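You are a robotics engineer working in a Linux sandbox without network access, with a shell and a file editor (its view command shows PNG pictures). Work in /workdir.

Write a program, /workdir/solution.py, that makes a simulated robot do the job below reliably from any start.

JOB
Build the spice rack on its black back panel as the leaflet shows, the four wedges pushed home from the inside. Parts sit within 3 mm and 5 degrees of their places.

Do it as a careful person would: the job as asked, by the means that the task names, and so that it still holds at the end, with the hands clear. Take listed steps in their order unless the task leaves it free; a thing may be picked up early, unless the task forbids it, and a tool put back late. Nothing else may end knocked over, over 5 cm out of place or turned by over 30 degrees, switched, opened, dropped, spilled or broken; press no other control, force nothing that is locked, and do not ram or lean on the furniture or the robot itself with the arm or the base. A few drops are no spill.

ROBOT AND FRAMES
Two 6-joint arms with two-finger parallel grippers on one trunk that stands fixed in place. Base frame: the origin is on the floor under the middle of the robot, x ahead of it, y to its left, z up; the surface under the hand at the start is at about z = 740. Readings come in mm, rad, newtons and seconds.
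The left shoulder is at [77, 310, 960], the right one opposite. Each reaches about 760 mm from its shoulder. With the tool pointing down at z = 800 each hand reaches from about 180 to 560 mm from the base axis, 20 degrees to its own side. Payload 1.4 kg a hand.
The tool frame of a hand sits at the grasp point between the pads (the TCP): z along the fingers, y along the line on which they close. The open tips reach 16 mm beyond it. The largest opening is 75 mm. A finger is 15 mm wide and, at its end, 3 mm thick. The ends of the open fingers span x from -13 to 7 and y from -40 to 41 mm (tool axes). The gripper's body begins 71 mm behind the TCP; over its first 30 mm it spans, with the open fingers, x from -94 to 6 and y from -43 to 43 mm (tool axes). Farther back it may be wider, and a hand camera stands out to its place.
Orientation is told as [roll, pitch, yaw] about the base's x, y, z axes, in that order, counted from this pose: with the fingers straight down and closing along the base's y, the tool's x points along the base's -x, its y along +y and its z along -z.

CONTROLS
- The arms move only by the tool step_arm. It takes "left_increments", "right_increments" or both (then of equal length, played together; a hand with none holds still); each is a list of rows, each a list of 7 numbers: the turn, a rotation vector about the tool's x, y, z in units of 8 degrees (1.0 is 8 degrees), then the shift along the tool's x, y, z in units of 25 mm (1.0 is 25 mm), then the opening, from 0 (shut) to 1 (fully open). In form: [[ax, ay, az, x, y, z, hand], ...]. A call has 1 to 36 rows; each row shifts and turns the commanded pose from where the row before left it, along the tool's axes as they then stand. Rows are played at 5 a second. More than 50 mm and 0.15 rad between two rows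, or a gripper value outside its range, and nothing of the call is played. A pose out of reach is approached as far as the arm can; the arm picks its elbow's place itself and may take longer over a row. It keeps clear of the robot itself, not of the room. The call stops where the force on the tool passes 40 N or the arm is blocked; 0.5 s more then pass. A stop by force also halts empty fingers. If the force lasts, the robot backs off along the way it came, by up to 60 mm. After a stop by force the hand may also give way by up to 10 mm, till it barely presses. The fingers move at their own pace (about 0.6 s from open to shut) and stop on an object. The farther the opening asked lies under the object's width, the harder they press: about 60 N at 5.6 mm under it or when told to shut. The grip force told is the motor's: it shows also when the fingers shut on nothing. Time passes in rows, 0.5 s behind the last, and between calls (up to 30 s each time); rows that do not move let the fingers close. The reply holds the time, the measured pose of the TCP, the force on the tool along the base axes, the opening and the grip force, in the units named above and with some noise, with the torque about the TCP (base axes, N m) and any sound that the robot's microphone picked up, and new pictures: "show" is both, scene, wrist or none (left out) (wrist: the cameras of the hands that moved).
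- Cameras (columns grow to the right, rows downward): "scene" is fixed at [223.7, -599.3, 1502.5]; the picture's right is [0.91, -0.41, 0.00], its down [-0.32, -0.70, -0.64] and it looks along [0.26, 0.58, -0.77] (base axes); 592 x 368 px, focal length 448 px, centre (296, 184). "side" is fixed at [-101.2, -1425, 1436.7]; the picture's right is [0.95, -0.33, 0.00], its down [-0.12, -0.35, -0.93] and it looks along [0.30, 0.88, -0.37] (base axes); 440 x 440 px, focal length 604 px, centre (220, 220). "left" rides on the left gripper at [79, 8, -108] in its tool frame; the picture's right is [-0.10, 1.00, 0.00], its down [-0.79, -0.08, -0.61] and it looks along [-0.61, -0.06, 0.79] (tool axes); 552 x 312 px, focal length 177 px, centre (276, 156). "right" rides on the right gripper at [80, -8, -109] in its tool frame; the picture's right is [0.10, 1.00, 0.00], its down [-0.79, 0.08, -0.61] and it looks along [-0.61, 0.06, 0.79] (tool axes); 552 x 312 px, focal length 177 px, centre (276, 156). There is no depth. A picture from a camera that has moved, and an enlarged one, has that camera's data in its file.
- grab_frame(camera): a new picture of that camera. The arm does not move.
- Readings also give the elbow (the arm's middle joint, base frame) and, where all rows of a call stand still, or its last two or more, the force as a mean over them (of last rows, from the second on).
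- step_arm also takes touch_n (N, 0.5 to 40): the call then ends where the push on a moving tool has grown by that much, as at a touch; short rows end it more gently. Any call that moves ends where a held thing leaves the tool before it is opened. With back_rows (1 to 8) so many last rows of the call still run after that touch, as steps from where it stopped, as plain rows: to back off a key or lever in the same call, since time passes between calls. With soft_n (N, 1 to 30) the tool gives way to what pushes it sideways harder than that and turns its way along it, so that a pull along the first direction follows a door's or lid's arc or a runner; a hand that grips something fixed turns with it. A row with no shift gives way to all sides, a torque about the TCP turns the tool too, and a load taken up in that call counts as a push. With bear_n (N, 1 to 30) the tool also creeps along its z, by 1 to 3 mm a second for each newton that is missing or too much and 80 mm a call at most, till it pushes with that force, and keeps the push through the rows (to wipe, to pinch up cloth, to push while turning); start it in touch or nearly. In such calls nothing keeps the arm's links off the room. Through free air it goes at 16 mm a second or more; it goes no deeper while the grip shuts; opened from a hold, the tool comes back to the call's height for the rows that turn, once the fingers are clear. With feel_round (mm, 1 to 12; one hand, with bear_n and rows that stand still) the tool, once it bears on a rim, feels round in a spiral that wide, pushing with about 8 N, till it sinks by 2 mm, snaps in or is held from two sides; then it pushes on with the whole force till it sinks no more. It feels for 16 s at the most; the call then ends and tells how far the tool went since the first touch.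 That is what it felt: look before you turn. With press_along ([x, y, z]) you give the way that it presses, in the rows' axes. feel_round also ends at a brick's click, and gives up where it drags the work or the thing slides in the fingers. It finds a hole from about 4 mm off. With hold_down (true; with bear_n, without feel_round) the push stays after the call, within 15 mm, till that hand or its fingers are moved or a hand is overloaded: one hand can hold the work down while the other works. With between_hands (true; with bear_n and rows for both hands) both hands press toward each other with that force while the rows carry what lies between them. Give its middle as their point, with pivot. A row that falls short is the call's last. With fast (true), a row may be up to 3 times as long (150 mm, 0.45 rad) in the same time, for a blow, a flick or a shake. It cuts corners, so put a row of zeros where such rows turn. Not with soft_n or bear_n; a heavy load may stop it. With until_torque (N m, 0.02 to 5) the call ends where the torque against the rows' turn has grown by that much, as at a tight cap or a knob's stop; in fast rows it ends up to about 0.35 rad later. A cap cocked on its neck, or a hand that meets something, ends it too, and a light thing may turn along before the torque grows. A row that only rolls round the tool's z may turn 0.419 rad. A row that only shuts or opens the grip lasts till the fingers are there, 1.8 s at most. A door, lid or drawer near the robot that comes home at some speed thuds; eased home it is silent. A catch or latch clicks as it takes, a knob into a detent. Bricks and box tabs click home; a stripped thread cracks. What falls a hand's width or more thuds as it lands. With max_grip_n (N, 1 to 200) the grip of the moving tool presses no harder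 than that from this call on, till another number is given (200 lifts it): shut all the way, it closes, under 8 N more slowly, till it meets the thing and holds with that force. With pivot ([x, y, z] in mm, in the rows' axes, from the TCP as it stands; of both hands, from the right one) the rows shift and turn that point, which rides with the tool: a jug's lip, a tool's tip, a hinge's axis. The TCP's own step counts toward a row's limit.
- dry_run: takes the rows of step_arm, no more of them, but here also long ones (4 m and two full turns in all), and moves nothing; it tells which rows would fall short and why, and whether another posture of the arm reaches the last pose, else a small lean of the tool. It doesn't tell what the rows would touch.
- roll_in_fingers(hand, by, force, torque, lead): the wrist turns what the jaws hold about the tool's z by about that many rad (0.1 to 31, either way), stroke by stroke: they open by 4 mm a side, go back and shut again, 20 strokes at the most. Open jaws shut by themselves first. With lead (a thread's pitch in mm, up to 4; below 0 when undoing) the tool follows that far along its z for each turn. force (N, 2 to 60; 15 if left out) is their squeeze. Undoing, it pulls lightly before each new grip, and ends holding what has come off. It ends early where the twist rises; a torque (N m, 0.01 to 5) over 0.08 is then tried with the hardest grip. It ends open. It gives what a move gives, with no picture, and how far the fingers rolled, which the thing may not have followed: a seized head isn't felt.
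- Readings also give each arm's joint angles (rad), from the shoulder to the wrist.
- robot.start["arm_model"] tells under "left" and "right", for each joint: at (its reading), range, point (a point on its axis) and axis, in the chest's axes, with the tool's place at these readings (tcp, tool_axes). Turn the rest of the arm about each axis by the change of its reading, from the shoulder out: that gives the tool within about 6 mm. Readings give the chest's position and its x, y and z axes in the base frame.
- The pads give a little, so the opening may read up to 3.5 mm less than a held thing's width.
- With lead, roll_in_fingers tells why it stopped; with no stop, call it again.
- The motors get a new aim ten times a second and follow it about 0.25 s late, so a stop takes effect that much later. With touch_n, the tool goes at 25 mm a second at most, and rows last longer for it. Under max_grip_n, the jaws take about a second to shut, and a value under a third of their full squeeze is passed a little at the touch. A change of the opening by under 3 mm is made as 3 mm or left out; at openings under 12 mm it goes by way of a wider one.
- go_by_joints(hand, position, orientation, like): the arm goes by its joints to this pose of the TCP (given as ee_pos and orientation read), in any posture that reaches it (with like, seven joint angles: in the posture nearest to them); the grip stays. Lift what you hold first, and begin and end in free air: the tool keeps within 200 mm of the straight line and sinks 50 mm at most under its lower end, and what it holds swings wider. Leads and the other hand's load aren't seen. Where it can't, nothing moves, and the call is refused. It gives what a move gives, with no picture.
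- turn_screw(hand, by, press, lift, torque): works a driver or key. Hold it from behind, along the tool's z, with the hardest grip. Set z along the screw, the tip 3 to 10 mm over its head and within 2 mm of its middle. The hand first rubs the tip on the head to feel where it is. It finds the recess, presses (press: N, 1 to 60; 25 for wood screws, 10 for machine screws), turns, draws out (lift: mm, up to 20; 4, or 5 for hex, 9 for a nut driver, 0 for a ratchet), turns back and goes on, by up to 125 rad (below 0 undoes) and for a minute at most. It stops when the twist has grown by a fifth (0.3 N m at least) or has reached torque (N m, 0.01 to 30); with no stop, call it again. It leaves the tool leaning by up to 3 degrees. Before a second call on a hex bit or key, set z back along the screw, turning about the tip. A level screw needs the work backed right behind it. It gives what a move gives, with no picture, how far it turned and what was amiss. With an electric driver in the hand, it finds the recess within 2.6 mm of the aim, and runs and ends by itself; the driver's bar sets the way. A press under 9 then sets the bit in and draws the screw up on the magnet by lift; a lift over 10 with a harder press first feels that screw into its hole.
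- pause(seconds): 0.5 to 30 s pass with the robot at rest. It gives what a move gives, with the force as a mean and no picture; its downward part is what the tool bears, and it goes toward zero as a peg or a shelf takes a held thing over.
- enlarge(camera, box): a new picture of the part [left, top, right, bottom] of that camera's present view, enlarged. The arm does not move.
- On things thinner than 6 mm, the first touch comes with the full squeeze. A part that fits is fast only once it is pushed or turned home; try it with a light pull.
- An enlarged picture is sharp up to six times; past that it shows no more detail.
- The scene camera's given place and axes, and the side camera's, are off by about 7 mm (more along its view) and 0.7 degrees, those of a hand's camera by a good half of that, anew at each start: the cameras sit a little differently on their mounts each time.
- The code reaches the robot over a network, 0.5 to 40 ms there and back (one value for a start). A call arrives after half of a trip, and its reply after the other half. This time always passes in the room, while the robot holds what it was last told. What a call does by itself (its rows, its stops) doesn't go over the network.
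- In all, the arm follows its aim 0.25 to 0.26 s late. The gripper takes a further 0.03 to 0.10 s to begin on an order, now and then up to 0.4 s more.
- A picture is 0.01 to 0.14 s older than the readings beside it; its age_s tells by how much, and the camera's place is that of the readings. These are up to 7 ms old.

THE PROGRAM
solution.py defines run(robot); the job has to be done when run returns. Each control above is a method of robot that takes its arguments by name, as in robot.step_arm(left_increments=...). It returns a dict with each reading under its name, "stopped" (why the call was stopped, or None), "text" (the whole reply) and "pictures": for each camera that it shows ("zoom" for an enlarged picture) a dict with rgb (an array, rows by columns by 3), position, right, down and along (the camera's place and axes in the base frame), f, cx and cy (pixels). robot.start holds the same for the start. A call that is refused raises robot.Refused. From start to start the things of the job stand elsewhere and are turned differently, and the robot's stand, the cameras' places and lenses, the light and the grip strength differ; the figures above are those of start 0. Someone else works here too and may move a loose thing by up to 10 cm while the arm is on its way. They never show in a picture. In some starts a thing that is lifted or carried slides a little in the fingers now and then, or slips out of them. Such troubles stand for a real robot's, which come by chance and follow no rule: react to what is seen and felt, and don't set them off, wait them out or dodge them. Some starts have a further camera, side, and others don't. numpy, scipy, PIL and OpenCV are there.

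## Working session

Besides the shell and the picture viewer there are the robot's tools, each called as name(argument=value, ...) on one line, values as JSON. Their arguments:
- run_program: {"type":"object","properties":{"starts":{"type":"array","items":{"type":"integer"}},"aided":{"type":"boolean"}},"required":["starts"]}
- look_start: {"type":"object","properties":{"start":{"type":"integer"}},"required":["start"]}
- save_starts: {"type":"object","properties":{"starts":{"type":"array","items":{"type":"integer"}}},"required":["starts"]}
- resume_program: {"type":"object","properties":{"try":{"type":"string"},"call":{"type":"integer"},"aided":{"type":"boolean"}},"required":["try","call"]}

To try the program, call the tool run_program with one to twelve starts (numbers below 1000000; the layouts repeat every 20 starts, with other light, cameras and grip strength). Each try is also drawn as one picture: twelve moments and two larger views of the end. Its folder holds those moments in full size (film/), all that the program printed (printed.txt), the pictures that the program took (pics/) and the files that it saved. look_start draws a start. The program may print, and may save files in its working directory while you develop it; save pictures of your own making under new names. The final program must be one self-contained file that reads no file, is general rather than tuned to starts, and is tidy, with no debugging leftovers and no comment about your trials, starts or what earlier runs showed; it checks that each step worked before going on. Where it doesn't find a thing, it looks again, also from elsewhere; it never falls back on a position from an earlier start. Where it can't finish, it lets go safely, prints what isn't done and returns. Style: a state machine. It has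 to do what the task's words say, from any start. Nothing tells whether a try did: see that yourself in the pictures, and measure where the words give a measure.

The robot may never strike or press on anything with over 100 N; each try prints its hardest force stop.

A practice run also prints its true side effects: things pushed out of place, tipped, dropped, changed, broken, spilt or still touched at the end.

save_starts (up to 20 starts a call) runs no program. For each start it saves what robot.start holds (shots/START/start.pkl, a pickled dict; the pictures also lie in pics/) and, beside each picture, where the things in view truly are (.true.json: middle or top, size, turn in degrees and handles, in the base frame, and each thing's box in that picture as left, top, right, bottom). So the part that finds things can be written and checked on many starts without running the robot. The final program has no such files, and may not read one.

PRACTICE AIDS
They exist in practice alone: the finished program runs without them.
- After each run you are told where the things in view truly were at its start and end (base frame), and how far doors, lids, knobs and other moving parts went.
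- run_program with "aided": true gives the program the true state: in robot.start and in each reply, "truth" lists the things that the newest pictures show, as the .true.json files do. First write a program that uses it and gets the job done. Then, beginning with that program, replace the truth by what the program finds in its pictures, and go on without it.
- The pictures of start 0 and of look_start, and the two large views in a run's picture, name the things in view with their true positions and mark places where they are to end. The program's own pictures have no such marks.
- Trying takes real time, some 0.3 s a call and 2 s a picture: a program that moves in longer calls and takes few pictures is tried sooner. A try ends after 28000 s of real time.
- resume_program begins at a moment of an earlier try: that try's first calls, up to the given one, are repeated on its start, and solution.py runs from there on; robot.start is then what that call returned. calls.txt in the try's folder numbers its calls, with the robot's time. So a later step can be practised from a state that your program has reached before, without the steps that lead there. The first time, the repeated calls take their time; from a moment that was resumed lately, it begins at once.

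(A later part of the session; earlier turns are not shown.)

```bash
cd /workdir; cat src/a_geom.py src/b_fit.py
```

```text
import collections
import itertools

import cv2
import numpy as np
from scipy.spatial import ConvexHull
from scipy.spatial.transform import Rotation

# ---------------------------------------------------------------- poses


def rot(axis, degrees):
    """Pose that turns about the x, y or z axis."""
    return pose(R=Rotation.from_euler(axis, degrees, degrees=True).as_matrix())


def shift(x=0.0, y=0.0, z=0.0):
    return pose([x, y, z])


def pose(p=(0.0, 0.0, 0.0), R=np.eye(3)):
    T = np.eye(4)
    T[:3, :3], T[:3, 3] = R, p
    return T


def squared(R):
    """The rotation nearest to a rounded one."""
    return Rotation.from_matrix(R).as_matrix()


def inv(T):
    return pose(-T[:3, :3].T @ T[:3, 3], T[:3, :3].T)


def apply(T, points):
    return np.asarray(points, float) @ T[:3, :3].T + T[:3, 3]


def turn_of(R):
    return cv2.Rodrigues(np.ascontiguousarray(R[:3, :3]))[0].ravel()


def from_turn(v):
    return cv2.Rodrigues(np.asarray(v, float))[0]


def from_vector(v):
    """Pose from a shift and a rotation vector."""
    return pose(v[:3], from_turn(v[3:]))


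def to_vector(T):
    return np.r_[T[:3, 3], Rotation.from_matrix(T[:3, :3]).as_rotvec()]


def adjoint(T):
    """Carries a small shift and turn from the frame at pose T into the frame that T is given in."""
    R = T[:3, :3]
    return np.block([[R, np.cross(np.eye(3), T[:3, 3]) @ R], [np.zeros((3, 3)), R]])


def yaw_of(T):
    return np.degrees(np.arctan2(T[1, 0], T[0, 0]))


def wrap(degrees):
    return (degrees + 180.0) % 360.0 - 180.0


def spread(mm, degrees):
    """Covariance of a pose from standard deviations along and about its own axes."""
    return np.diag(np.r_[np.broadcast_to(mm, 3), np.radians(np.broadcast_to(degrees, 3))] ** 2 + 1e-12)


def levelled(T, z):
    """The pose stood upright at a height."""
    return shift(T[0, 3], T[1, 3], z) @ rot("z", yaw_of(T))


class Setback(Exception):
    """A step did not work; the job has to look at how things stand now."""


DOWN = rot("y", 180)

# ---------------------------------------------------------------- the kit

BENCH_Z = 740.0
BENCH, PLY, NAVY, BIRCH, WHITE, OAK, WALNUT, UNKNOWN = range(8)


def box(u0, u1, v0, v1):
    return [(u0, v0), (u1, v0), (u1, v1), (u0, v1)]


def rounded(half_u, half_v, r):
    points = []
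    for k, (su, sv) in enumerate([(1, 1), (-1, 1), (-1, -1), (1, -1)]):
        for a in np.radians(90 * k + np.linspace(0, 90, 4)):
            points.append((su * (half_u - r) + r * np.cos(a), sv * (half_v - r) + r * np.sin(a)))
    return points


def notch(u, width, mouth, floor, bevel, way):
    """Outline of a slot with a bevelled mouth, for an outline that runs along u in the given way."""
    half, inward = way * width / 2, np.sign(floor - mouth) * bevel
    return [(u - half - way * bevel, mouth), (u - half, mouth + inward), (u - half, floor),
            (u + half, floor), (u + half, mouth + inward), (u + half + way * bevel, mouth)]


def tongue(u, width, root, tip, bevel, way):
    """Outline of a tab or tenon with a bevelled tip."""
    half, back = way * width / 2, np.sign(root - tip) * bevel
    return [(u - half, root), (u - half, tip + back), (u - half + way * bevel, tip),
            (u + half - way * bevel, tip), (u + half, tip + back), (u + half, root)]


class Board:
    """A flat cut-out. Its frame sits in the middle of its bounding box, x along its length;
    an upright board has its thickness along y, a lying one along z."""

    def __init__(self, outline, holes, thickness, upright, face, rim=PLY):
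        loops = [np.array(outline, float)] + [np.array(h, float)[::-1] for h in holes]
        low, high = loops[0].min(0), loops[0].max(0)
        self.loops = [loop - (low + high) / 2 for loop in loops]
        self.half = np.r_[(high - low) / 2, thickness / 2]
        self.plane = rot("x", 90) if upright else np.eye(4)
        self.size = np.abs(self.plane[:3, :3] @ self.half) * 2
        self.face, self.rim = face, rim
        self.start = np.vstack(self.loops)
        self.run = np.vstack([np.roll(loop, -1, 0) - loop for loop in self.loops])
        self.edges = self._edges()
        self.skin = self._skin(max(self.size) / 30 + 1.5)

    def _edges(self):
        """Rows of (start, end, outward direction) for every convex edge."""
        edges, w = [], self.half[2]
        for loop in self.loops:
            for before, a, b in zip(np.roll(loop, 1, 0), loop, np.roll(loop, -1, 0)):
                t0, t1 = (a - before) / np.hypot(*(a - before)), (b - a) / np.hypot(*(b - a))
                for side in (-1, 1):
                    edges.append([[*a, side * w], [*b, side * w], [t1[1], -t1[0], side]])
                if t0[0] * t1[1] - t0[1] * t1[0] > 0.3:
                    edges.append([[*a, -w], [*a, w], [t0[1] + t1[1], -t0[0] - t1[0], 0]])
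        return np.array(edges) @ self.plane[:3, :3].T

    def _skin(self, pitch):
        """Points all over the surface."""
        on_rim = [a + run * s for a, run in zip(self.start, self.run)
                  for s in np.linspace(0, 1, int(2 * np.hypot(*run) / pitch) + 1, endpoint=False)]
        grid = np.stack(np.meshgrid(*[np.arange(-h + pitch / 2, h, pitch) for h in self.half[:2]]), -1).reshape(-1, 2)
        flat = np.vstack([on_rim, grid[self.contains(grid)]])
        return apply(self.plane, np.vstack([np.c_[flat, np.full(len(flat), w)] for w in (-self.half[2], self.half[2])]))

    def corners(self):
        return np.array([[a, b, c] for a in (-1, 1) for b in (-1, 1) for c in (-1, 1)]) * self.size / 2

    def contains(self, uv):
        rise = uv[:, 1:2] - self.start[:, 1]
        along = rise / np.where(self.run[:, 1] == 0, 1e-12, self.run[:, 1])
        crossed = (along >= 0) & (along < 1) & (self.start[:, 0] + along * self.run[:, 0] > uv[:, 0:1])
        return crossed.sum(1) % 2 == 1

    def cast(self, T, origin, rays):
        """Where rays from one origin first meet the board at pose T: ray parameter and material."""
        back = inv(T @ self.plane)
        o, d = apply(back, origin), rays @ back[:3, :3].T + 1e-12
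        t0, t1 = (-self.half - o) / d, (self.half - o) / d
        near = np.flatnonzero(np.maximum(np.minimum(t0, t1).max(1), 0) <= np.maximum(t0, t1).min(1))
        hit, material = np.full(len(rays), np.inf), np.full(len(rays), self.rim)
        if len(near):
            d, cap = d[near], np.minimum(t0, t1)[near, 2]
            cap = np.where((cap > 0) & self.contains(o[:2] + cap[:, None] * d[:, :2]), cap, np.inf)
            gap = self.start - o[:2]
            det = d[:, :1] * self.run[:, 1] - d[:, 1:2] * self.run[:, 0] + 1e-12
            t = (gap[:, 0] * self.run[:, 1] - gap[:, 1] * self.run[:, 0]) / det
            s = (gap[:, 0] * d[:, 1:2] - gap[:, 1] * d[:, :1]) / det
            on_wall = (t > 0) & (s >= 0) & (s <= 1) & (np.abs(o[2] + t * d[:, 2:]) <= self.half[2])
            wall = np.where(on_wall, t, np.inf).min(1)
            hit[near] = np.minimum(cap, wall)
            material[near] = np.where(cap <= wall, self.face, self.rim)
        return hit, material


SIDE_X, SHELF_Y, RAIL_Y = 100.0, (-75.0, 15.0), (-32.0, 58.0)
TABS = ((-40.0, 40.0), (57.0, 24.0))

BACK = Board(rounded(130, 100, 8),
             [box(x - 6.3, x + 6.3, y - w / 2 - 0.3, y + w / 2 + 0.3) for x in (-SIDE_X, SIDE_X) for y, w in TABS],
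             12, False, NAVY)
SIDE = Board([(-95, 11.5)] + tongue(*TABS[0], 11.5, 0, 1, 1) + tongue(*TABS[1], 11.5, 0, 1, 1)
             + [(95, 11.5), (95, 59.5), (91.5, 68), (83, 71.5)]
             + tongue(RAIL_Y[1], 22, 71.5, 98, 3, -1) + notch(SHELF_Y[1], 9.6, 71.5, 41.3, 1.5, -1)
             + tongue(RAIL_Y[0], 22, 71.5, 98, 3, -1) + notch(SHELF_Y[0], 9.6, 71.5, 41.3, 1.5, -1) + [(-95, 71.5)],
             [box(y - 4.8, y + 4.8, 80.2, 88.8) for y in RAIL_Y], 12, True, BIRCH)
SHELF = Board([(-122, 0)] + notch(-SIDE_X, 12.6, 0, 30.2, 1.5, 1) + notch(SIDE_X, 12.6, 0, 30.2, 1.5, 1)
              + [(122, 0), (122, 56), (118, 60)] + notch(0, 9.6, 60, 29.8, 1.5, -1) + [(-118, 60), (-122, 56)],
              [], 9, True, WHITE)
DIVIDER = Board([(-61, 0)] + notch(-45, 9.6, 0, 30.2, 1.5, 1) + notch(45, 9.6, 0, 30.2, 1.5, 1)
                + [(61, 0), (61, 56), (57, 60), (-57, 60), (-61, 56)], [], 9, True, NAVY)
RAIL = Board(rounded(127, 17, 6), [box(x - 6.3, x + 6.3, -11.3, 11.3) for x in (-SIDE_X, SIDE_X)], 9, False, OAK)
WEDGE = Board([(-23, 0), (22, 0), (23, 1), (23, 5.5), (6.5, 8), (-7, 8), (-7, 19), (-10, 22), (-20, 22), (-23, 19)],
              [], 9, True, WALNUT)
CLEAT = Board(box(-36, 36, 0, 22), [], 8, True, OAK, OAK)
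PLATE = Board(box(-74, 74, -22, 22), [], 6, False, OAK, OAK)
LEAFLET = Board(box(-210, 210, 0, 297), [], 20, True, WHITE, WHITE)
FIXTURES = (CLEAT, PLATE, LEAFLET)
NAMES = {BACK: "back panel", SIDE: "side panel", SHELF: "shelf", DIVIDER: "divider", RAIL: "rail", WEDGE: "wedge"}


# ---------------------------------------------------------------- fitting boards to pictures

# Log brightness and log red-to-blue ratio of each material, and how much light and shade vary them.
LOOK = np.array([[4.6, -0.5], [5.0, 0.25], [3.7, -0.45], [5.0, 0.3], [5.1, 0.0], [4.5, 0.85], [3.9, 0.8], [4.5, 0.0]])
LOOK_SPREAD = np.array([[0.3, 0.12], [0.45, 0.15], [0.45, 0.2], [0.35, 0.12], [0.35, 0.1], [0.3, 0.25],
                        [0.35, 0.3], [1.0, 0.5]])


class Node:
    """A frame that hangs on another one, or on the robot's base."""

    def __init__(self, local, parent=None, board=None):
        self.local, self.parent, self.board = local, parent, board

    @property
    def world(self):
        return self.local if self.parent is None else self.parent.world @ self.local

    def chain(self):
        return [self] + ([] if self.parent is None else self.parent.chain())

    def attach(self, parent):
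        self.local = self.world if parent is None else inv(parent.world) @ self.world
        self.parent = parent

    def move(self, step):
        self.local = self.local @ from_vector(step)


class Numbers:
    """Six unknown numbers that are not a pose."""

    def __init__(self, value=(0.0,) * 6):
        self.value = np.array(value, float)

    def move(self, step):
        self.value = self.value + step


class Belief:
    """Joint covariance of everything that is uncertain. What is not listed here counts as exact."""

    def __init__(self):
        self.nodes, self.cov = [], np.zeros((0, 0))

    def _rows(self, nodes):
        return np.array([6 * self.nodes.index(n) + k for n in nodes for k in range(6)], int)

    def of(self, *nodes):
        return self.cov[np.ix_(self._rows(nodes), self._rows(nodes))]

    def forget(self, node):
        if node in self.nodes:
            rows = self._rows([node])
            self.cov = np.delete(np.delete(self.cov, rows, 0), rows, 1)
            self.nodes.remove(node)

    def put(self, node, cov, sources=()):
        """Makes the node's error a fresh noise plus the errors of the sources times their gains."""
        gain = np.zeros((6, len(self.cov)))
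        for source, matrix in sources:
            gain[:, self._rows([source])] += matrix
        cross = gain @ self.cov
        self.cov = np.block([[self.cov, cross.T], [cross, cross @ gain.T + cov]])
        self.nodes.append(node)
        if self.nodes.count(node) > 1:
            self.forget(node)

    def widen(self, node, cov):
        self.put(node, cov, [(node, np.eye(6))] if node in self.nodes else [])

    def absorb(self, fit):
        """Takes over a fit's result, and lets everything that is correlated with its nodes follow."""
        before = self.of(*fit.nodes)
        gain = np.linalg.solve(before, self.cov[self._rows(fit.nodes)]).T
        for node, step in zip(self.nodes, (gain @ fit.drift()).reshape(-1, 6)):
            if node not in fit.nodes:
                node.move(step)
        self.cov = self.cov - gain @ (before - fit.cov) @ gain.T
        self.cov = (self.cov + self.cov.T) / 2


class View:
    """A picture and the node of the camera that took it (x right, y down, z along the view)."""

    def __init__(self, picture, camera):
        self.camera = camera
        self.f, self.centre = picture["f"], np.array([picture["cx"], picture["cy"]]) - 0.5
        self.rgb = np.asarray(picture["rgb"])
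        self.size = np.array(self.rgb.shape[1::-1])
        self.smooth = cv2.GaussianBlur(self.rgb.astype(np.float32), (0, 0), 0.7)
        self.hidden = np.zeros(self.rgb.shape[:2], np.uint8)

    def hide(self, solids, border):
        """Marks what lies behind convex solids, given by their corners, as not to be looked at."""
        for corners in solids:
            hull = cv2.convexHull(np.clip(self.project(corners), -20000, 20000).astype(np.int32))
            cv2.fillConvexPoly(self.hidden, hull, 1)
            cv2.polylines(self.hidden, [hull], True, 1, int(2 * border) + 1)

    def box_round(self, points, most=4.0):
        """A box of the picture that holds the points, for enlarging by at most that factor."""
        pixels = np.clip(self.project(points), 0, self.size)
        half = np.clip(((np.ptp(pixels, axis=0) + 10) / self.size).max(), 1 / most, 1) * self.size / 2
        centre = np.clip((pixels.min(0) + pixels.max(0)) / 2, half, self.size - half)
        return np.r_[centre - half, centre + half].round().astype(int).tolist()

    def project(self, points):
        p = apply(inv(self.camera.world), points)
        return self.centre + self.f * p[..., :2] / np.maximum(p[..., 2:], 1e-3)

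    def rays(self, pixels):
        flat = (pixels - self.centre) / self.f
        return np.c_[flat, np.ones(len(flat))] @ self.camera.world[:3, :3].T

    def shows(self, pixels, margin=3):
        inside = ((pixels > margin) & (pixels < self.size - 1 - margin)).all(-1)
        at = np.clip(np.rint(pixels), 0, self.size - 1).astype(int)
        return inside & (self.hidden[at[..., 1], at[..., 0]] == 0)

    def colours_at(self, points):
        pixels = self.project(points)
        return self.smooth[tuple(np.rint(pixels[self.shows(pixels), ::-1]).astype(int).T)]

    def sample(self, pixels):
        pixels = pixels.astype(np.float32)
        return cv2.remap(self.smooth, pixels[..., 0], pixels[..., 1], cv2.INTER_LINEAR,
                         borderMode=cv2.BORDER_REPLICATE)


def colour(rgb):
    """Log brightness and log red-to-blue ratio."""
    return np.stack([np.log(rgb.mean(-1) + 15), np.log((rgb[..., 0] + 15) / (rgb[..., 2] + 15))], -1)


def cast(things, origin, rays):
    """First thing or bench that each ray meets: ray parameter and material."""
    down = rays[:, 2] < -1e-6
    hit = np.where(down, (BENCH_Z - origin[2]) / np.where(down, rays[:, 2], -1), np.inf)
    material = np.where(down, BENCH, UNKNOWN)
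    for thing in things:
        t, m = thing.board.cast(thing.world, origin, rays)
        material, hit = np.where(t < hit, m, material), np.minimum(t, hit)
    return hit, material


def edge_points(view, thing, things, spacing):
    """Points on the thing's visible edges: place, pixel, normal in the picture, materials at both sides, edge."""
    camera = view.camera.world
    to_camera = inv(camera) @ thing.world
    edges = thing.board.edges
    a, b = apply(to_camera, edges[:, 0]), apply(to_camera, edges[:, 1])
    index = np.flatnonzero(np.maximum(a[:, 2], b[:, 2]) > 25)
    a, b = a[index], b[index]
    for p, q in ((a, b), (b, a)):
        cut = p[:, 2] < 20
        p[cut] += (q[cut] - p[cut]) * ((20 - p[cut, 2]) / (q[cut, 2] - p[cut, 2]))[:, None]
    run = view.f * (b[:, :2] / b[:, 2:] - a[:, :2] / a[:, 2:])
    length = np.hypot(*run.T) + 1e-9
    count = np.where(length > 3.5, np.clip(np.rint(length / spacing), 1, 400), 0).astype(int)
    which = np.repeat(np.arange(len(a)), count)
    s = ((np.arange(len(which)) - np.repeat(np.cumsum(count) - count, count) + 0.5) / count[which])[:, None]
    wa, wb = (1 - s) / a[which, 2:], s / b[which, 2:]
    points = apply(camera, (a[which] * wa + b[which] * wb) / (wa + wb))
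    pixels = view.project(points)
    keep = view.shows(pixels)
    which, points, pixels = which[keep], points[keep], pixels[keep]
    sight = points + 0.05 * edges[index[which], 2] @ thing.world[:3, :3].T - camera[:3, 3]
    keep = (1 - cast(things, camera[:3, 3], sight)[0]) * np.linalg.norm(sight, axis=1) < 0.8
    which, points, pixels = which[keep], points[keep], pixels[keep]
    normals = run[which] @ np.array([[0, 1], [-1, 0]]) / length[which, None]
    beside = view.rays(np.vstack([pixels - 1.5 * normals, pixels + 1.5 * normals]))
    materials = cast(things, camera[:3, 3], beside)[1].reshape(2, -1).T
    return points, pixels, normals, materials, index[which]


def edge_candidates(view, pixels, normals, materials, reach, most=5):
    """The best colour steps along each normal: their offsets in pixels and their weights."""
    span = int(np.ceil(reach.max())) + 4
    offsets = np.arange(-span, span + 1.0)
    line = pixels[:, None] + offsets[:, None] * normals[:, None]
    across = normals[:, None, ::-1] * [1, -1]
    rgb = sum(view.sample(line + k * across) for k in (-1.5, 0, 1.5)) / 3
    slope = np.zeros(rgb.shape[:2])
    slope[:, 1:-1] = np.linalg.norm(rgb[:, 2:] - rgb[:, :-2], axis=2)
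    left, mid, right = slope[:, 2:-4], slope[:, 3:-3], slope[:, 4:-2]
    tone = colour(rgb)
    step = (tone[:, 5:-1] + tone[:, 6:] - tone[:, :-6] - tone[:, 1:-5]) / 2
    expected = LOOK[materials[:, 1]] - LOOK[materials[:, 0]]
    variance = (LOOK_SPREAD[materials] ** 2).sum(1) + (0.3 * expected) ** 2
    agreement = np.exp(-0.5 * ((step - 0.85 * expected[:, None]) ** 2 / variance[:, None]).sum(2))
    contrast = mid / (rgb[:, 3:-3].mean(2) + 40)
    weight = contrast ** 2 / (contrast ** 2 + 0.16 ** 2) * (0.03 + agreement)
    weight *= (mid > left) & (mid >= right) & (np.abs(offsets[3:-3]) <= reach[:, None] + 1)
    weight *= view.shows(line[:, 3:-3], 2)
    place = offsets[3:-3] + 0.5 * (left - right) / np.minimum(left - 2 * mid + right, -1e-6)
    best = np.argsort(-weight, axis=1)[:, :most]
    weight = np.take_along_axis(weight, best, 1)
    return np.where(weight > 0, np.take_along_axis(place, best, 1), 0.0), weight


class Fit:
    """Moves cameras and things within their covariances until the boards' edges lie on the pictures' edges."""

    OUTLIER = 0.04
    NOISE = 0.55

    def __init__(self, belief, targets, things, views):
        self.targets, self.things = list(targets), list(dict.fromkeys(list(targets) + list(things)))
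        chains = [n for end in self.targets + [v.camera for v in views] for n in end.chain()]
        self.nodes = [n for n in dict.fromkeys(chains) if n in belief.nodes]
        self.prior = [n.local.copy() for n in self.nodes]
        self.cov = belief.of(*self.nodes)
        self.information = np.linalg.inv(self.cov)
        self.found, self.count, self.score = {}, {}, 0.0

    def drift(self):
        return np.concatenate([to_vector(inv(T) @ n.local) for T, n in zip(self.prior, self.nodes)])

    def outline(self, view, thing, spacing):
        return edge_points(view, thing, self.things, spacing)

    def _jacobian(self, view, thing, points, normals):
        camera = view.camera.world
        p = apply(inv(camera), points)
        pull = np.c_[normals, -(normals * p[:, :2]).sum(1) / p[:, 2]] * (view.f / p[:, 2:]) @ camera[:3, :3].T
        J = np.zeros((len(points), 6 * len(self.nodes)))
        for k, node in enumerate(self.nodes):
            sign = (node in thing.chain()) - (node in view.camera.chain())
            if sign:
                T = node.world
                J[:, 6 * k:6 * k + 3] = sign * pull @ T[:3, :3]
                J[:, 6 * k + 3:6 * k + 6] = sign * np.cross(points - T[:3, 3], pull) @ T[:3, :3]
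        return J

    def _measure(self, views, spacing, reach):
        rows = []
        for view in views:
            for number, thing in enumerate(self.targets):
                points, pixels, normals, materials, edge = self.outline(view, thing, spacing)
                if len(points):
                    J = self._jacobian(view, thing, points, normals)
                    doubt = np.sqrt(((J @ self.cov) * J).sum(1))
                    offsets, weights = edge_candidates(view, pixels, normals, materials, np.clip(3 * doubt, 3, reach))
                    share = 1 / np.sqrt(1 + np.bincount(edge)[edge] * spacing / 60)
                    plain = (np.abs(np.diff(LOOK[materials], axis=1)) > 0.45).any((1, 2))
                    rows.append((J, offsets, weights, share, np.full(len(J), number), plain))
        return [np.concatenate(column) for column in zip(*rows)]

    def _match(self, moved, offsets, weights, blur):
        """For each hypothesis and point: the likelihood of the edge there and the offset that it suggests."""
        near = weights * np.exp(-0.5 * ((offsets - moved[..., None]) / blur) ** 2)
        total = near.sum(-1)
        return total, (near * offsets).sum(-1) / (total + 1e-12)

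    def step(self, views, spacing=6.0, reach=30.0, tries=1):
        """One round of measuring and moving; several tries start from draws of the present uncertainty."""
        rows = self._measure(views, spacing, reach)
        self.found, self.count = dict.fromkeys(self.targets, 0.0), dict.fromkeys(self.targets, 0)
        if not rows:
            return self
        J, offsets, weights, share, owner, plain = rows
        drift = self.drift()
        moves = np.random.default_rng(0).standard_normal((tries, len(drift))) @ np.linalg.cholesky(self.cov).T
        moves[0] = 0
        widest = np.clip(np.median(np.sqrt(((J @ self.cov) * J).sum(1))) / (1.5 if tries > 1 else 1), 1.0, reach / 4)
        for stage, blur in enumerate(np.r_[np.geomspace(widest, self.NOISE, 9), [self.NOISE] * 3]):
            total, aim = self._match(moves @ J.T, offsets, weights, blur)
            scores = np.log1p(total / self.OUTLIER) @ share
            scores -= 0.5 * (((moves + drift) @ self.information) * (moves + drift)).sum(1)
            kept = np.argsort(-scores)[:max(min(tries, 4), int(tries * 0.6 ** stage))]
            weight = total[kept] / (total[kept] + self.OUTLIER * 3) * share / blur ** 2
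            hessian = (J.T * weight[:, None]) @ J + self.information
            gradient = (weight * aim[kept]) @ J - self.information @ drift
            moves = np.linalg.solve(hessian, gradient[..., None])[..., 0]
        for node, step in zip(self.nodes, moves[0].reshape(-1, 6)):
            node.move(step)
        self.cov, self.score = np.linalg.inv(hessian[0]), scores.max()
        on_edge = self._match(J @ moves[0], offsets, weights, 0.9)[0] > 0.12
        for number, thing in enumerate(self.targets):
            mine = (owner == number) & plain
            self.count[thing] = int(mine.sum())
            self.found[thing] = float(on_edge[mine].mean()) if mine.any() else 0.0
        return self

    def loosen(self, factor):
        """Widens the uncertainty again, but not beyond what it was before the fit."""
        self.cov = np.linalg.inv(self.information + (np.linalg.inv(self.cov) - self.information) / factor ** 2)
        return self

    def undo(self):
        for node, T in zip(self.nodes, self.prior):
            node.local = T.copy()
```

```bash
cd /workdir; cat src/c_arm.py src/d_plan.py
```

```text
# ---------------------------------------------------------------- arms and hands

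class Linkage:
    """Kinematics of one arm, for single postures and for stacks of them."""

    STRAIGHT_ELBOW = 0.24
    MASSES = (1.4, 1.0, 0.45, 0.4, 0.9)

    def __init__(self, model, chest):
        self.used = [k for k, (low, high) in enumerate(model["range"]) if high > low]
        self.at, self.range = np.array(model["at"])[self.used], np.array(model["range"])[self.used]
        self.range[2, 0] = self.STRAIGHT_ELBOW + 0.15
        self.points = apply(chest, np.array(model["point"])[self.used])
        self.axes = np.array(model["axis"])[self.used] @ chest[:3, :3].T
        self.axes /= np.linalg.norm(self.axes, axis=1)[:, None]
        self.tool = chest @ pose(model["tcp"], squared(np.array(model["tool_axes"]).T))
        self.twists = np.zeros((6, 4, 4))
        self.twists[:, :3, :3] = np.cross(np.eye(3), self.axes[:, None])
        self.twists[:, :3, 3] = np.cross(self.points, self.axes)

    def _walk(self, q):
        T, points, axes = np.broadcast_to(np.eye(4), q.shape[:-1] + (4, 4)), [], []
        for k, S in enumerate(self.twists):
            points.append(T[..., :3, :3] @ self.points[k] + T[..., :3, 3])
            axes.append(T[..., :3, :3] @ self.axes[k])
            angle = (q[..., k] - self.at[k])[..., None, None]
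            T = T @ (np.eye(4) + np.sin(angle) * S + (1 - np.cos(angle)) * (S @ S))
        return T @ self.tool, np.stack(points, -2), np.stack(axes, -2)

    def forward(self, q):
        return self._walk(q)[0]

    def jacobian(self, q):
        """The tool's pose, and how it shifts and turns in its own axes with each joint."""
        T, points, axes = self._walk(q)
        R = T[..., :3, :3]
        return T, np.concatenate([np.cross(axes, T[..., None, :3, 3] - points) @ R, axes @ R], -1).swapaxes(-1, -2)

    def load(self, q):
        """Torque of the arm's own weight on each joint, in N m."""
        T, p, axes = self._walk(q)
        centres = [(p[..., 1, :] + p[..., 2, :]) / 2, (p[..., 2, :] + p[..., 3, :]) / 2, p[..., 3, :], p[..., 4, :],
                   (p[..., 5, :] + T[..., :3, :] @ [-40, 0, -40, 1]) / 2]
        return sum((np.cross(centre[..., None, :] - p, [0, 0, -9.81e-3 * mass]) * axes).sum(-1) * (np.arange(6) <= k + 1)
                   for k, (centre, mass) in enumerate(zip(centres, self.MASSES)))

    def solve(self, targets):
        """Elbow-up joint angles for a stack of tool poses, and which of the poses they reach."""
        away = targets[:, :2, :] @ [-40, 0, -150, 1] - self.points[0, :2]
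        heading = np.arctan2(away[:, 1], away[:, 0])
        yaw = np.arctan2(-targets[:, 0, 1], targets[:, 1, 1])
        q = np.c_[heading, np.tile([0.6, 1.4, 0.9, np.pi / 2], (len(targets), 1)), heading - yaw]
        scale = np.array([1, 1, 1, 200, 200, 200])
        for _ in range(18):
            T, J = self.jacobian(q)
            back = T[:, :3, :3].swapaxes(1, 2)
            miss = np.c_[(back @ (targets - T)[:, :3, 3:])[..., 0],
                         Rotation.from_matrix(back @ targets[:, :3, :3]).as_rotvec()] * scale
            if np.abs(miss).max() < 0.01:
                break
            J = J * scale[:, None]
            step = np.linalg.solve(J.swapaxes(1, 2) @ J + 30 * np.eye(6), J.swapaxes(1, 2) @ miss[..., None])[..., 0]
            q = q + step / np.maximum(1, np.abs(step).max(1, keepdims=True) / 0.5)
            q[:, 2] = np.maximum(q[:, 2], self.STRAIGHT_ELBOW + 0.05)
        q[:, 5] = np.radians(wrap(np.degrees(q[:, 5])))
        return q, np.abs(miss).max(1) < 0.5

    def margin(self, q):
        return np.minimum(q - self.range[:, 0], self.range[:, 1] - q).min(-1)


class Solid:
    """A convex piece of the gripper, and the distance that it should keep from things."""

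    def __init__(self, corners, margin):
        self.corners, self.margin = np.array(corners, float), margin
        self.planes = np.unique(ConvexHull(self.corners).equations.round(4), axis=0)

    def distance(self, points):
        return (points @ self.planes[:, :3].T + self.planes[:, 3]).max(1)


def block(xs, ys, zs):
    return [(x, y, z) for x in xs for y in ys for z in zs]


TIP = 16.0
FINGER = [Solid(block((6.5, -5), (0, 2.5), [TIP]) + block((6.5, -30), (0, 6.5), [-11]), 1.5),
          Solid(block((6.5, -30), (0, 6.5), [-11]) + block((6.5, -66), (0, 20), [-45]), 2.5),
          Solid(block((6.5, -66), (0, 20), [-45]) + block((6.5, -94), (0, 24), (-55, -71)), 5)]
PALM = Solid(block((6.5, -94), (-43, 43), (-68, -130)), 6)
CAMERA = Solid(block((74, 101), (-22, 22), (-107, -135)) + block([6.5], (-22, 22), (-100, -130)), 10)
WRIST = Solid(block((20, -104), (-62, 62), (-130, -230)), 6)


class FingerFit(Fit):
    """Finds how a hand's camera sits on its mount from the outline of the hand's own fingers."""

    # Start and end of each edge of one finger, and the way from it to the background.
    EDGES = [((5.4, 3.2, 13.6), (8.6, 6.2, -16.4), (0, 1, 0)), ((8.6, 6.2, -16.4), (9.0, 18.3, -46.4), (0, 1, 0)),
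             ((-6.9, -0.45, 12.6), (-42.3, 1.6, -26.4), (0, -1, 0)), ((5.4, 0.5, 14.6), (5.4, 1.3, 14.6), (1, 0, 1))]

    def __init__(self, hand, view):
        self.fingers = Node(np.eye(4), hand.frame)
        hand.belief.put(self.fingers, spread(0.4, 0.25))
        super().__init__(hand.belief, [self.fingers], [], [view])
        edges = np.array(self.EDGES) + np.array([[0, hand.width / 2, 0], [0, hand.width / 2, 0], [0, 0, 0]])
        self.lines = np.vstack([edges, edges * [1, -1, 1]])

    def outline(self, view, thing, spacing):
        counts = [16, 16, 16, 3] * 2
        edge = np.repeat(np.arange(8), counts)
        s = np.concatenate([np.linspace(0.1, 0.9, n) for n in counts])[:, None]
        a, b, out = self.lines[edge].swapaxes(0, 1)
        points = apply(thing.world, a + s * (b - a))
        pixels = view.project(points)
        run = view.project(apply(thing.world, b)) - view.project(apply(thing.world, a))
        normals = run[:, ::-1] * [1, -1] / np.hypot(*run.T)[:, None]
        outside = view.project(points + out @ thing.world[:3, :3].T) - pixels
        normals *= np.sign((normals * outside).sum(1))[:, None]
        keep = view.shows(pixels)
        return points[keep], pixels[keep], normals[keep], np.tile([NAVY, UNKNOWN], (keep.sum(), 1)), edge[keep]


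def camera_pose(picture):
    return pose(picture["position"], squared(np.c_[picture["right"], picture["down"], picture["along"]]))


def between(start, end, fractions):
    """Poses on the straight way from one pose to another."""
    step = to_vector(inv(start) @ end)
    return [start @ from_vector(step * f) for f in fractions]


def gap(a, b):
    """Distance in millimetres and angle in degrees between two poses."""
    step = to_vector(inv(a) @ b)
    return np.linalg.norm(step[:3]), np.degrees(np.linalg.norm(step[3:]))


class Hand:
    """One arm with its gripper and camera. Poses given to it are true poses: it allows for the difference
    between the motors' readings and the real tool, which it learns from every picture."""

    FULL_OPENING = 75.0
    JITTER = spread(0.8, 0.18)
    STIFFNESS = np.array([300.0, 300.0, 300.0, 12.0, 12.0, 10.0])

    def __init__(self, robot, name, belief):
        start = robot.start
        self.robot, self.name, self.belief = robot, name, belief
        self.side = 1 if name == "left" else -1
        chest = pose(start["chest position"], squared(np.array(start["chest axes"]).T))
        self.linkage = Linkage(start["arm_model"][name], chest)
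        self._expect_errors()
        self.frame, self.residual = Node(np.eye(4)), np.eye(4)
        self.held = self.grasp = None
        self._read(start)
        self.aim, self.opening = self.read, min(self.width, self.FULL_OPENING)
        self.told_mount = inv(self.read) @ camera_pose(start["pictures"][name])
        self.camera = Node(self.told_mount, self.frame)
        belief.put(self.camera, spread([3, 3, 5], 0.25))

    def _expect_errors(self):
        """Joint offsets, sag under the arm's weight and a shift of its base, which cancel in the home posture."""
        self.offsets, self.sag = Numbers(np.radians([0, 0, -1, 0, 0, 0])), Numbers(np.radians([0, 0.04, 0.2, 0.28, 0.75, 0]))
        self.belief.put(self.offsets, np.diag(np.radians([0.6, 0.6, 1.1, 2.4, 1.7, 2.2]) ** 2))
        self.belief.put(self.sag, np.diag(np.radians([0.001, 0.03, 0.05, 0.15, 0.3, 0.3]) ** 2))
        self.home = shift(300, self.side * 310, 990) @ DOWN
        q = self.linkage.solve(self.home[None])[0][0]
        gain = -self.linkage.jacobian(q)[1] * np.c_[[1, 1, 1, 0, 0, 0]]
        self.base = Node(self.home @ from_vector(gain @ self._bend(q)) @ rot("y", -0.6))
        self.belief.put(self.base, spread(2.5, 0.35), [(self.offsets, gain), (self.sag, gain * self.linkage.load(q))])

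    def _read(self, reply):
        turn = Rotation.from_euler("xyz", reply[self.name + "_orientation"]).as_matrix()
        self.read = pose(reply[self.name + "_ee_pos"], turn) @ DOWN
        self.q = np.array(reply[self.name + "_joint angles"])[self.linkage.used]
        self.width, self.force = reply[self.name + "_width"], np.array(reply[self.name + "_ft_force"])
        self.update_pose()

    def update_pose(self):
        self.frame.local = self.read @ self.error_at(self.q) @ self.residual

    def _bend(self, q):
        return self.offsets.value + self.sag.value * self.linkage.load(q)

    def error_at(self, q):
        return inv(self.linkage.forward(q)) @ self.pose_at(q)

    @property
    def pose(self):
        return self.frame.local

    def pose_at(self, q):
        return self.base.local @ inv(self.home) @ self.linkage.forward(q + self._bend(q))

    def postures(self, targets):
        """Joint readings for a stack of tool poses, and their distance from the limits (below 0: out of reach)."""
        q, reached = self.linkage.solve(self.home @ inv(self.base.local) @ np.asarray(targets))
        q = q - self._bend(q)
        return q, np.where(reached, self.linkage.margin(q), -1.0)

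    def _reading_for(self, target, push=None):
        """What to ask of the motors so that the tool is at the target while it pushes with (force, point)."""
        q = self.postures([target])[0][0]
        reading = target @ inv(self.error_at(q) @ self.residual)
        if push is None:
            return reading
        force, point = push[0] @ target[:3, :3], apply(inv(target), push[1])
        torques = np.r_[force, np.cross(point, force)] @ self.linkage.jacobian(q)[1] / 1000
        give = torques * (1 / self.STIFFNESS + self.sag.value.clip(0))
        return reading @ inv(self.linkage.forward(q)) @ self.linkage.forward(q + give)

    def _play(self, readings):
        """Sends the tool through poses as the motors read them."""
        for first in range(0, len(readings), 36):
            rows = []
            for reading in readings[first:first + 36]:
                step = to_vector(inv(self.aim) @ reading)
                rows.append([*np.degrees(step[3:]) / 8, *step[:3] / 25, self.opening / self.FULL_OPENING])
                self.aim = reading
            reply = self.robot.step_arm(**{self.name + "_increments": np.round(rows, 5).tolist()}, show="none")
            self._read(reply)
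            if reply["stopped"] or "out of reach" in reply["text"]:
                self.aim = self.read
                raise Setback(f"the {self.name} arm stopped: {reply['stopped'] or 'out of reach'}")

    def glide(self, *targets, speed=60.0, pushes=None):
        """Moves along straight lines through the targets, at about this many millimetres a second."""
        readings = [self.aim]
        for target, push in zip(targets, pushes or itertools.repeat(None)):
            end = self._reading_for(target, push)
            distance, angle = gap(readings[-1], end)
            count = int(np.ceil(max(distance, 4 * angle, 0.1) / (speed / 5)))
            readings += between(readings[-1], end, np.arange(1, count + 1) / count)
        self._play(readings[1:])

    def follow(self, route):
        """Moves through a dense route of postures."""
        self.aim = self.read
        self._play(list(self.linkage.forward(route)))

    def settle(self, target, mm=1.0, degrees=0.5, tries=3):
        """Corrects the tool's place until it rests at the target."""
        for _ in range(tries):
            distance, angle = gap(self.pose, target)
            if distance < mm and angle < degrees:
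                break
            self.aim = between(self.aim, self.read, [0.8])[0]
            self.glide(target, speed=100)

    def grip(self, opening):
        self.opening = opening
        self._play([self.aim] * 2)

    def is_holding(self):
        return -4 < self.width - self.grasp.width < 2

    def keep_correction(self):
        self.residual = inv(self.read @ self.error_at(self.q)) @ self.pose

    def outlines(self):
        """The corners of the gripper's pieces, in the tool's frame."""
        fingers = [(s.corners + [0, self.width / 2, 0]) * [1, way, 1] for s in FINGER for way in (-1, 1)]
        return fingers + [PALM.corners]

    def shoot(self):
        picture = self.robot.grab_frame(camera=self.name)["pictures"][self.name]
        self.read, self.residual = camera_pose(picture) @ inv(self.told_mount), np.eye(4)
        return Shot(self, picture)

    def enlarged(self, box):
        return self.robot.enlarge(camera=self.name, box=box)["pictures"]["zoom"]


class Shot:
    """A picture from a hand's camera, with the posture that it was taken in."""

    def __init__(self, hand, picture):
        self.hand, self.picture = hand, picture
        self.q, self.read, self.outlines = hand.q, hand.read, hand.outlines()

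    def tool(self):
        return self.read @ self.hand.error_at(self.q)

    def _view(self, picture, camera):
        view = View(picture, camera)
        tool = camera.world @ inv(self.hand.camera.local)
        view.hide([apply(tool, corners) for corners in self.outlines], view.f / 110)
        return view

    def view(self):
        """The view from the hand's own camera node, with the hand's frame put where it was, so that a fit corrects it."""
        hand = self.hand
        hand.frame.local = self.tool()
        gain = hand.linkage.jacobian(self.q)[1]
        hand.belief.put(hand.frame, hand.JITTER, [(hand.offsets, gain), (hand.sag, gain * hand.linkage.load(self.q)),
                                                  (hand.base, adjoint(inv(hand.pose) @ hand.base.local))])
        return self._view(self.picture, hand.camera)

    def close_up(self, box):
        return self._view(self.hand.enlarged(box), self.hand.camera)

    def fixed_view(self):
        """The view from a camera node of its own, placed as well as is known now."""
        return self._view(self.picture, Node(self.tool() @ self.hand.camera.local))


# ---------------------------------------------------------------- grasps and free space

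class Grasp:
    """A way to hold a part: the tool's pose in the part's frame, the width between the pads, and its drawback.
    With a slew the hand comes at an angle, and the closing fingers turn the part into line."""

    def __init__(self, tip, turn, tilt, slew, width, air, cost):
        corner = 5.7 * abs(np.sin(np.radians(tilt)))
        self.tool, self.approach = [shift(*tip) @ shift(z=corner) @ rot("z", heading) @ rot("y", -tilt) @ DOWN
                                    @ shift(-1, 0, -TIP) for heading in (turn, turn + slew)]
        self.width, self.opening = width, width + 2 * air + 30 * abs(np.tan(np.radians(slew)))
        self.slew, self.cost = slew, cost + ((tilt - 5) / 22) ** 2


def grasps(spots, width, air, turns=(0, 180), tilts=(-20, -10, 0, 8, 16, 24, 32, 38, 44), slews=(0,)):
    """Grasps with the fingertips at each of the spots, given as (x, y, z, drawback)."""
    return [Grasp(spot[:3], turn, tilt, slew, width, air, spot[3])
            for spot, turn, tilt, slew in itertools.product(spots, turns, tilts, slews)]


def grasps_from_either_end(spots, width, air):
    """Grasps at spots given as (distance from the middle toward the hand's camera, z, drawback)."""
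    return [grasp for turn, way in ((0, -1), (180, 1))
            for grasp in grasps([(way * x, 0, z, cost) for x, z, cost in spots], width, air, [turn])]


# Long parts are best held so that the hand's camera sees their near end.
GRASPS = {
    BACK: grasps([(x, TABS[0][0], -2.5, 0) for x in (-118.15, 118.15)], 23.7, 4.5, (90, -90), (-10, 0, 10, 20, 30)),
    SIDE: grasps_from_either_end([(-25, -12, 1.5), (0, -12, 0.4), (20, -12, 0), (45, -12, 1.2)], 12, 9),
    SHELF: grasps_from_either_end([(-22, 0, 3), (48, -4, 0), (65, -4, 1.2)], 9, 9),
    DIVIDER: grasps_from_either_end([(x, z, (x / 20) ** 2 + z / 15) for x in (-12, 0, 12) for z in (0, 10)], 9, 9),
    RAIL: grasps_from_either_end([(-30, -3.5, 3), (0, -3.5, 1.2), (30, -3.5, 0), (55, -3.5, 1.5)], 34, 9),
    WEDGE: (grasps([(-18, 0, -7.5, 0), (-4, 0, -9, 1.5)], 9, 8) + grasps([(0, 0, -9, 4)], 46, 7, (90, -90))
            + grasps([(-15, 0, -7.5, 0.5)], 9, 8, tilts=(24, 32, 38, 44), slews=(-48, -32, -16, 16, 32, 48))),
}
HOVER, LIFT = shift(z=-55), shift(z=35)


class Obstacles:
    """Things that the gripper, and what it carries, must keep off."""

    ENOUGH = 15.0

    def __init__(self, things, points=np.zeros((0, 3))):
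        self.points = np.vstack([points] + [apply(t.world, t.board.skin) for t in things])

    def plus(self, board, T):
        return Obstacles([Node(T, None, board)], self.points)

    def around(self, T, radius=330):
        return Obstacles([], self.points[np.linalg.norm(self.points - T[:3, 3], axis=1) < radius])

    def clearance(self, tool, width, load=None):
        """How much more room there is than the least that is needed, in millimetres."""
        local = apply(inv(tool), self.points)
        near = local[(np.abs(local - [0, 0, -105]) < [125, 85, 145]).all(1)]
        folded = np.c_[near[:, 0], np.abs(near[:, 1]) - width / 2, near[:, 2]]
        tests = [(s, folded, [0, width / 2, 0]) for s in FINGER] + [(s, near, 0) for s in (PALM, CAMERA, WRIST)]
        room = self.ENOUGH
        for solid, points, offset in tests + ([(load, local, 0)] if load else []):
            corners = solid.corners + offset
            lowest = apply(tool, corners if solid is load else np.vstack([corners, corners * [1, -1, 1]]))[:, 2].min()
            above_bench = lowest - BENCH_Z - solid.margin if solid is not FINGER[0] else 5 * (lowest - BENCH_Z - 0.3)
            room = min(room, above_bench, solid.distance(points).min(initial=np.inf) - solid.margin)
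        return room

    def room_for(self, board, T):
        """Distance from the board's bounding box to the nearest thing that reaches above its foot."""
        local = apply(inv(T), self.points)
        local = local[local[:, 2] > 1.5 - board.size[2] / 2]
        return (np.abs(local) - board.size / 2)[:, :2].max(1).min(initial=np.inf)


def posture_cost(margin):
    return np.where(margin > 0.06, (0.22 / (np.maximum(margin, 0) + 0.05)) ** 2, np.inf)


def reach(hands, board, poses, costs):
    """For each of the board's poses, the least total of the given costs and the posture's, over hands and grasps."""
    best = np.full(len(poses), np.inf)
    for hand, row in zip(hands, costs):
        useful = [k for k in np.argsort(row)[:24] if np.isfinite(row[k])]
        if useful and len(poses):
            tools = np.array(poses)[:, None] @ np.array([GRASPS[board][k].tool for k in useful])
            margin = hand.postures(tools.reshape(-1, 4, 4))[1].reshape(len(poses), -1)
            best = np.minimum(best, (posture_cost(margin) + row[useful]).min(1))
    return best


def access(hands, board, T, obstacles, costs=0.0, entry=None):
    """Adds to the costs, for each hand and grasp, that of taking the board from pose T or, given the entry pose,
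    of bringing it there; with the coming and going of the open fingers. Infinite where that cannot be done."""
    choices, obstacles = GRASPS[board], obstacles.around(T)
    with_board = obstacles.plus(board, T)
    held = np.array([g.approach if entry is None else g.tool for g in choices])
    tools = np.stack([T @ held, T @ held @ HOVER, (LIFT @ T if entry is None else entry) @ held, T @ held @ shift(z=-25)], 1)
    costs = costs + np.array([posture_cost(hand.postures(tools[:, :3].reshape(-1, 4, 4))[1].reshape(-1, 3).min(1))
                              for hand in hands])
    for k in np.flatnonzero(np.isfinite(costs).any(0)):
        grasp = choices[k]
        room = min([obstacles.clearance(tool, grasp.width) for tool in tools[k, [0, 2]]]
                   + [with_board.clearance(tool, grasp.opening) for tool in tools[k, [0, 1, 3]]])
        costs[:, k] += grasp.cost / 2 + 2 / (1 + room) + (entry is None) * (grasp.slew / 25) ** 2 if room >= 0 else np.inf
    return costs


def stopover(hands, board, spots, taking, placing, now, later):
    """The best of the spots, given as (pose, drawback), for putting a board down between two grasps.
    Returns the cost of both moves, the costs of the first for each hand and grasp, and the pose."""
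    poses, drawbacks = [T for T, _ in spots], np.array([drawback for _, drawback in spots])
    bounds = reach(hands, board, poses, taking) + reach(hands, board, poses, placing) + drawbacks
    best = (np.inf, None, None)
    for tried, k in enumerate(np.argsort(bounds)[:60]):
        if bounds[k] + 0.1 * tried + 0.5 >= best[0]:
            break
        second = access(hands, board, poses[k], later, placing).min() + drawbacks[k]
        if second + taking.min() < best[0]:
            first = access(hands, board, poses[k], now, taking, LIFT @ poses[k])
            if first.min() + second < best[0]:
                best = (first.min() + second, first, poses[k])
    return best


def raised(q, share):
    """A posture on the way from q to the arm being drawn in and up."""
    return q + share * (np.array([q[0], 0.15, 1.6, 1.3, np.pi / 2, q[5]]) - q)


def find_route(hand, goal, obstacles, load):
    """Postures, one for each row of a move, that lead to the goal posture with room to spare."""
    width = max(hand.width, hand.opening)
    ends = [hand.pose_at(q) for q in (hand.q, goal)]
    end_room = [obstacles.clearance(T, width, load) for T in ends]
    best = None
    for shares in sorted(itertools.product((0, 0.2, 0.4, 0.7, 1.0), repeat=2), key=sum):
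        stops = [hand.q, raised(hand.q, shares[0]), raised(goal, shares[1]), goal]
        fine = np.vstack([a + np.linspace(0, 1, 61)[1:, None] * (b - a) for a, b in zip(stops, stops[1:])])
        tools = hand.pose_at(np.vstack([hand.q, fine]))
        turns = Rotation.from_matrix(tools[:-1, :3, :3].swapaxes(1, 2) @ tools[1:, :3, :3]).magnitude()
        effort = np.cumsum(np.maximum(np.linalg.norm(np.diff(tools[:, :3, 3], axis=0), axis=1) / 36, turns / 0.11) + 1e-9)
        rows = int(np.ceil(effort[-1])) + 1
        ease = np.arange(1, 3 * rows + 1) / (3 * rows)
        route = np.stack([np.interp(ease * effort[-1], effort, joint) for joint in fine.T], 1)
        lack = 0.0
        for T in hand.pose_at(route):
            need = min([12.0] + [room + 0.3 * gap(T, end)[0] - 1.5 for room, end in zip(end_room, ends)])
            lack = max(lack, need - obstacles.clearance(T, width, load))
            if best is not None and lack >= best[0]:
                break
        if best is None or lack < best[0]:
            best = (lack, route[2::3])
        if lack <= 0:
            break
    return best[1]


class BenchMap:
    """A grid over the bench that tells where it is known to be bare."""

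    PITCH = 4.0
    CORNER = np.array([120.0, -600.0])
    SHAPE = (180, 300)

    def __init__(self):
        self.cells = np.indices(self.SHAPE).transpose(1, 2, 0) * self.PITCH + self.CORNER
        self.bare = np.zeros(self.SHAPE, bool)

    def under(self, board, T, margin=0.0):
        """The cells under the board's bounding box."""
        outline = apply(T, board.corners() + margin * np.sign(board.corners()))[:, :2]
        mask = np.zeros(self.SHAPE, np.uint8)
        hull = cv2.convexHull(np.rint((outline - self.CORNER)[:, ::-1] / self.PITCH * 8).astype(np.int32))
        return cv2.fillConvexPoly(mask, hull, 1, shift=3) > 0

    def under_any(self, things, margin=0.0):
        return np.any([self.under(t.board, t.world, margin) for t in things] + [np.zeros(self.SHAPE, bool)], axis=0)

    def spots(self, board, taken, patch=20):
        """For each patch of the bench and each heading, the roomiest pose for the board, and its drawback."""
        free = self.bare & ~self.under_any(taken)
        room = cv2.distanceTransform(free.astype(np.uint8), cv2.DIST_L2, 3) * self.PITCH
        half = int(board.size[0] / 2 / self.PITCH) + 3
        offsets = np.indices((2 * half + 1,) * 2).transpose(1, 2, 0) * self.PITCH - half * self.PITCH
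        found = []
        for yaw in range(0, 360, 30 if board is WEDGE else 15):
            footprint = (np.abs(offsets @ rot("z", yaw)[:2, :2]) <= board.size[:2] / 2 + 1).all(-1)
            least = cv2.erode(room, footprint.astype(np.uint8), borderValue=0)
            for i, j in itertools.product(*[range(0, n, patch) for n in self.SHAPE]):
                part = least[i:i + patch, j:j + patch].clip(0, 45)
                if part.max() >= 14:
                    centre = self.cells[i:, j:][np.unravel_index(part.argmax(), part.shape)]
                    found.append((shift(*centre, BENCH_Z + board.size[2] / 2) @ rot("z", yaw), (22 / part.max()) ** 2))
        return found
```

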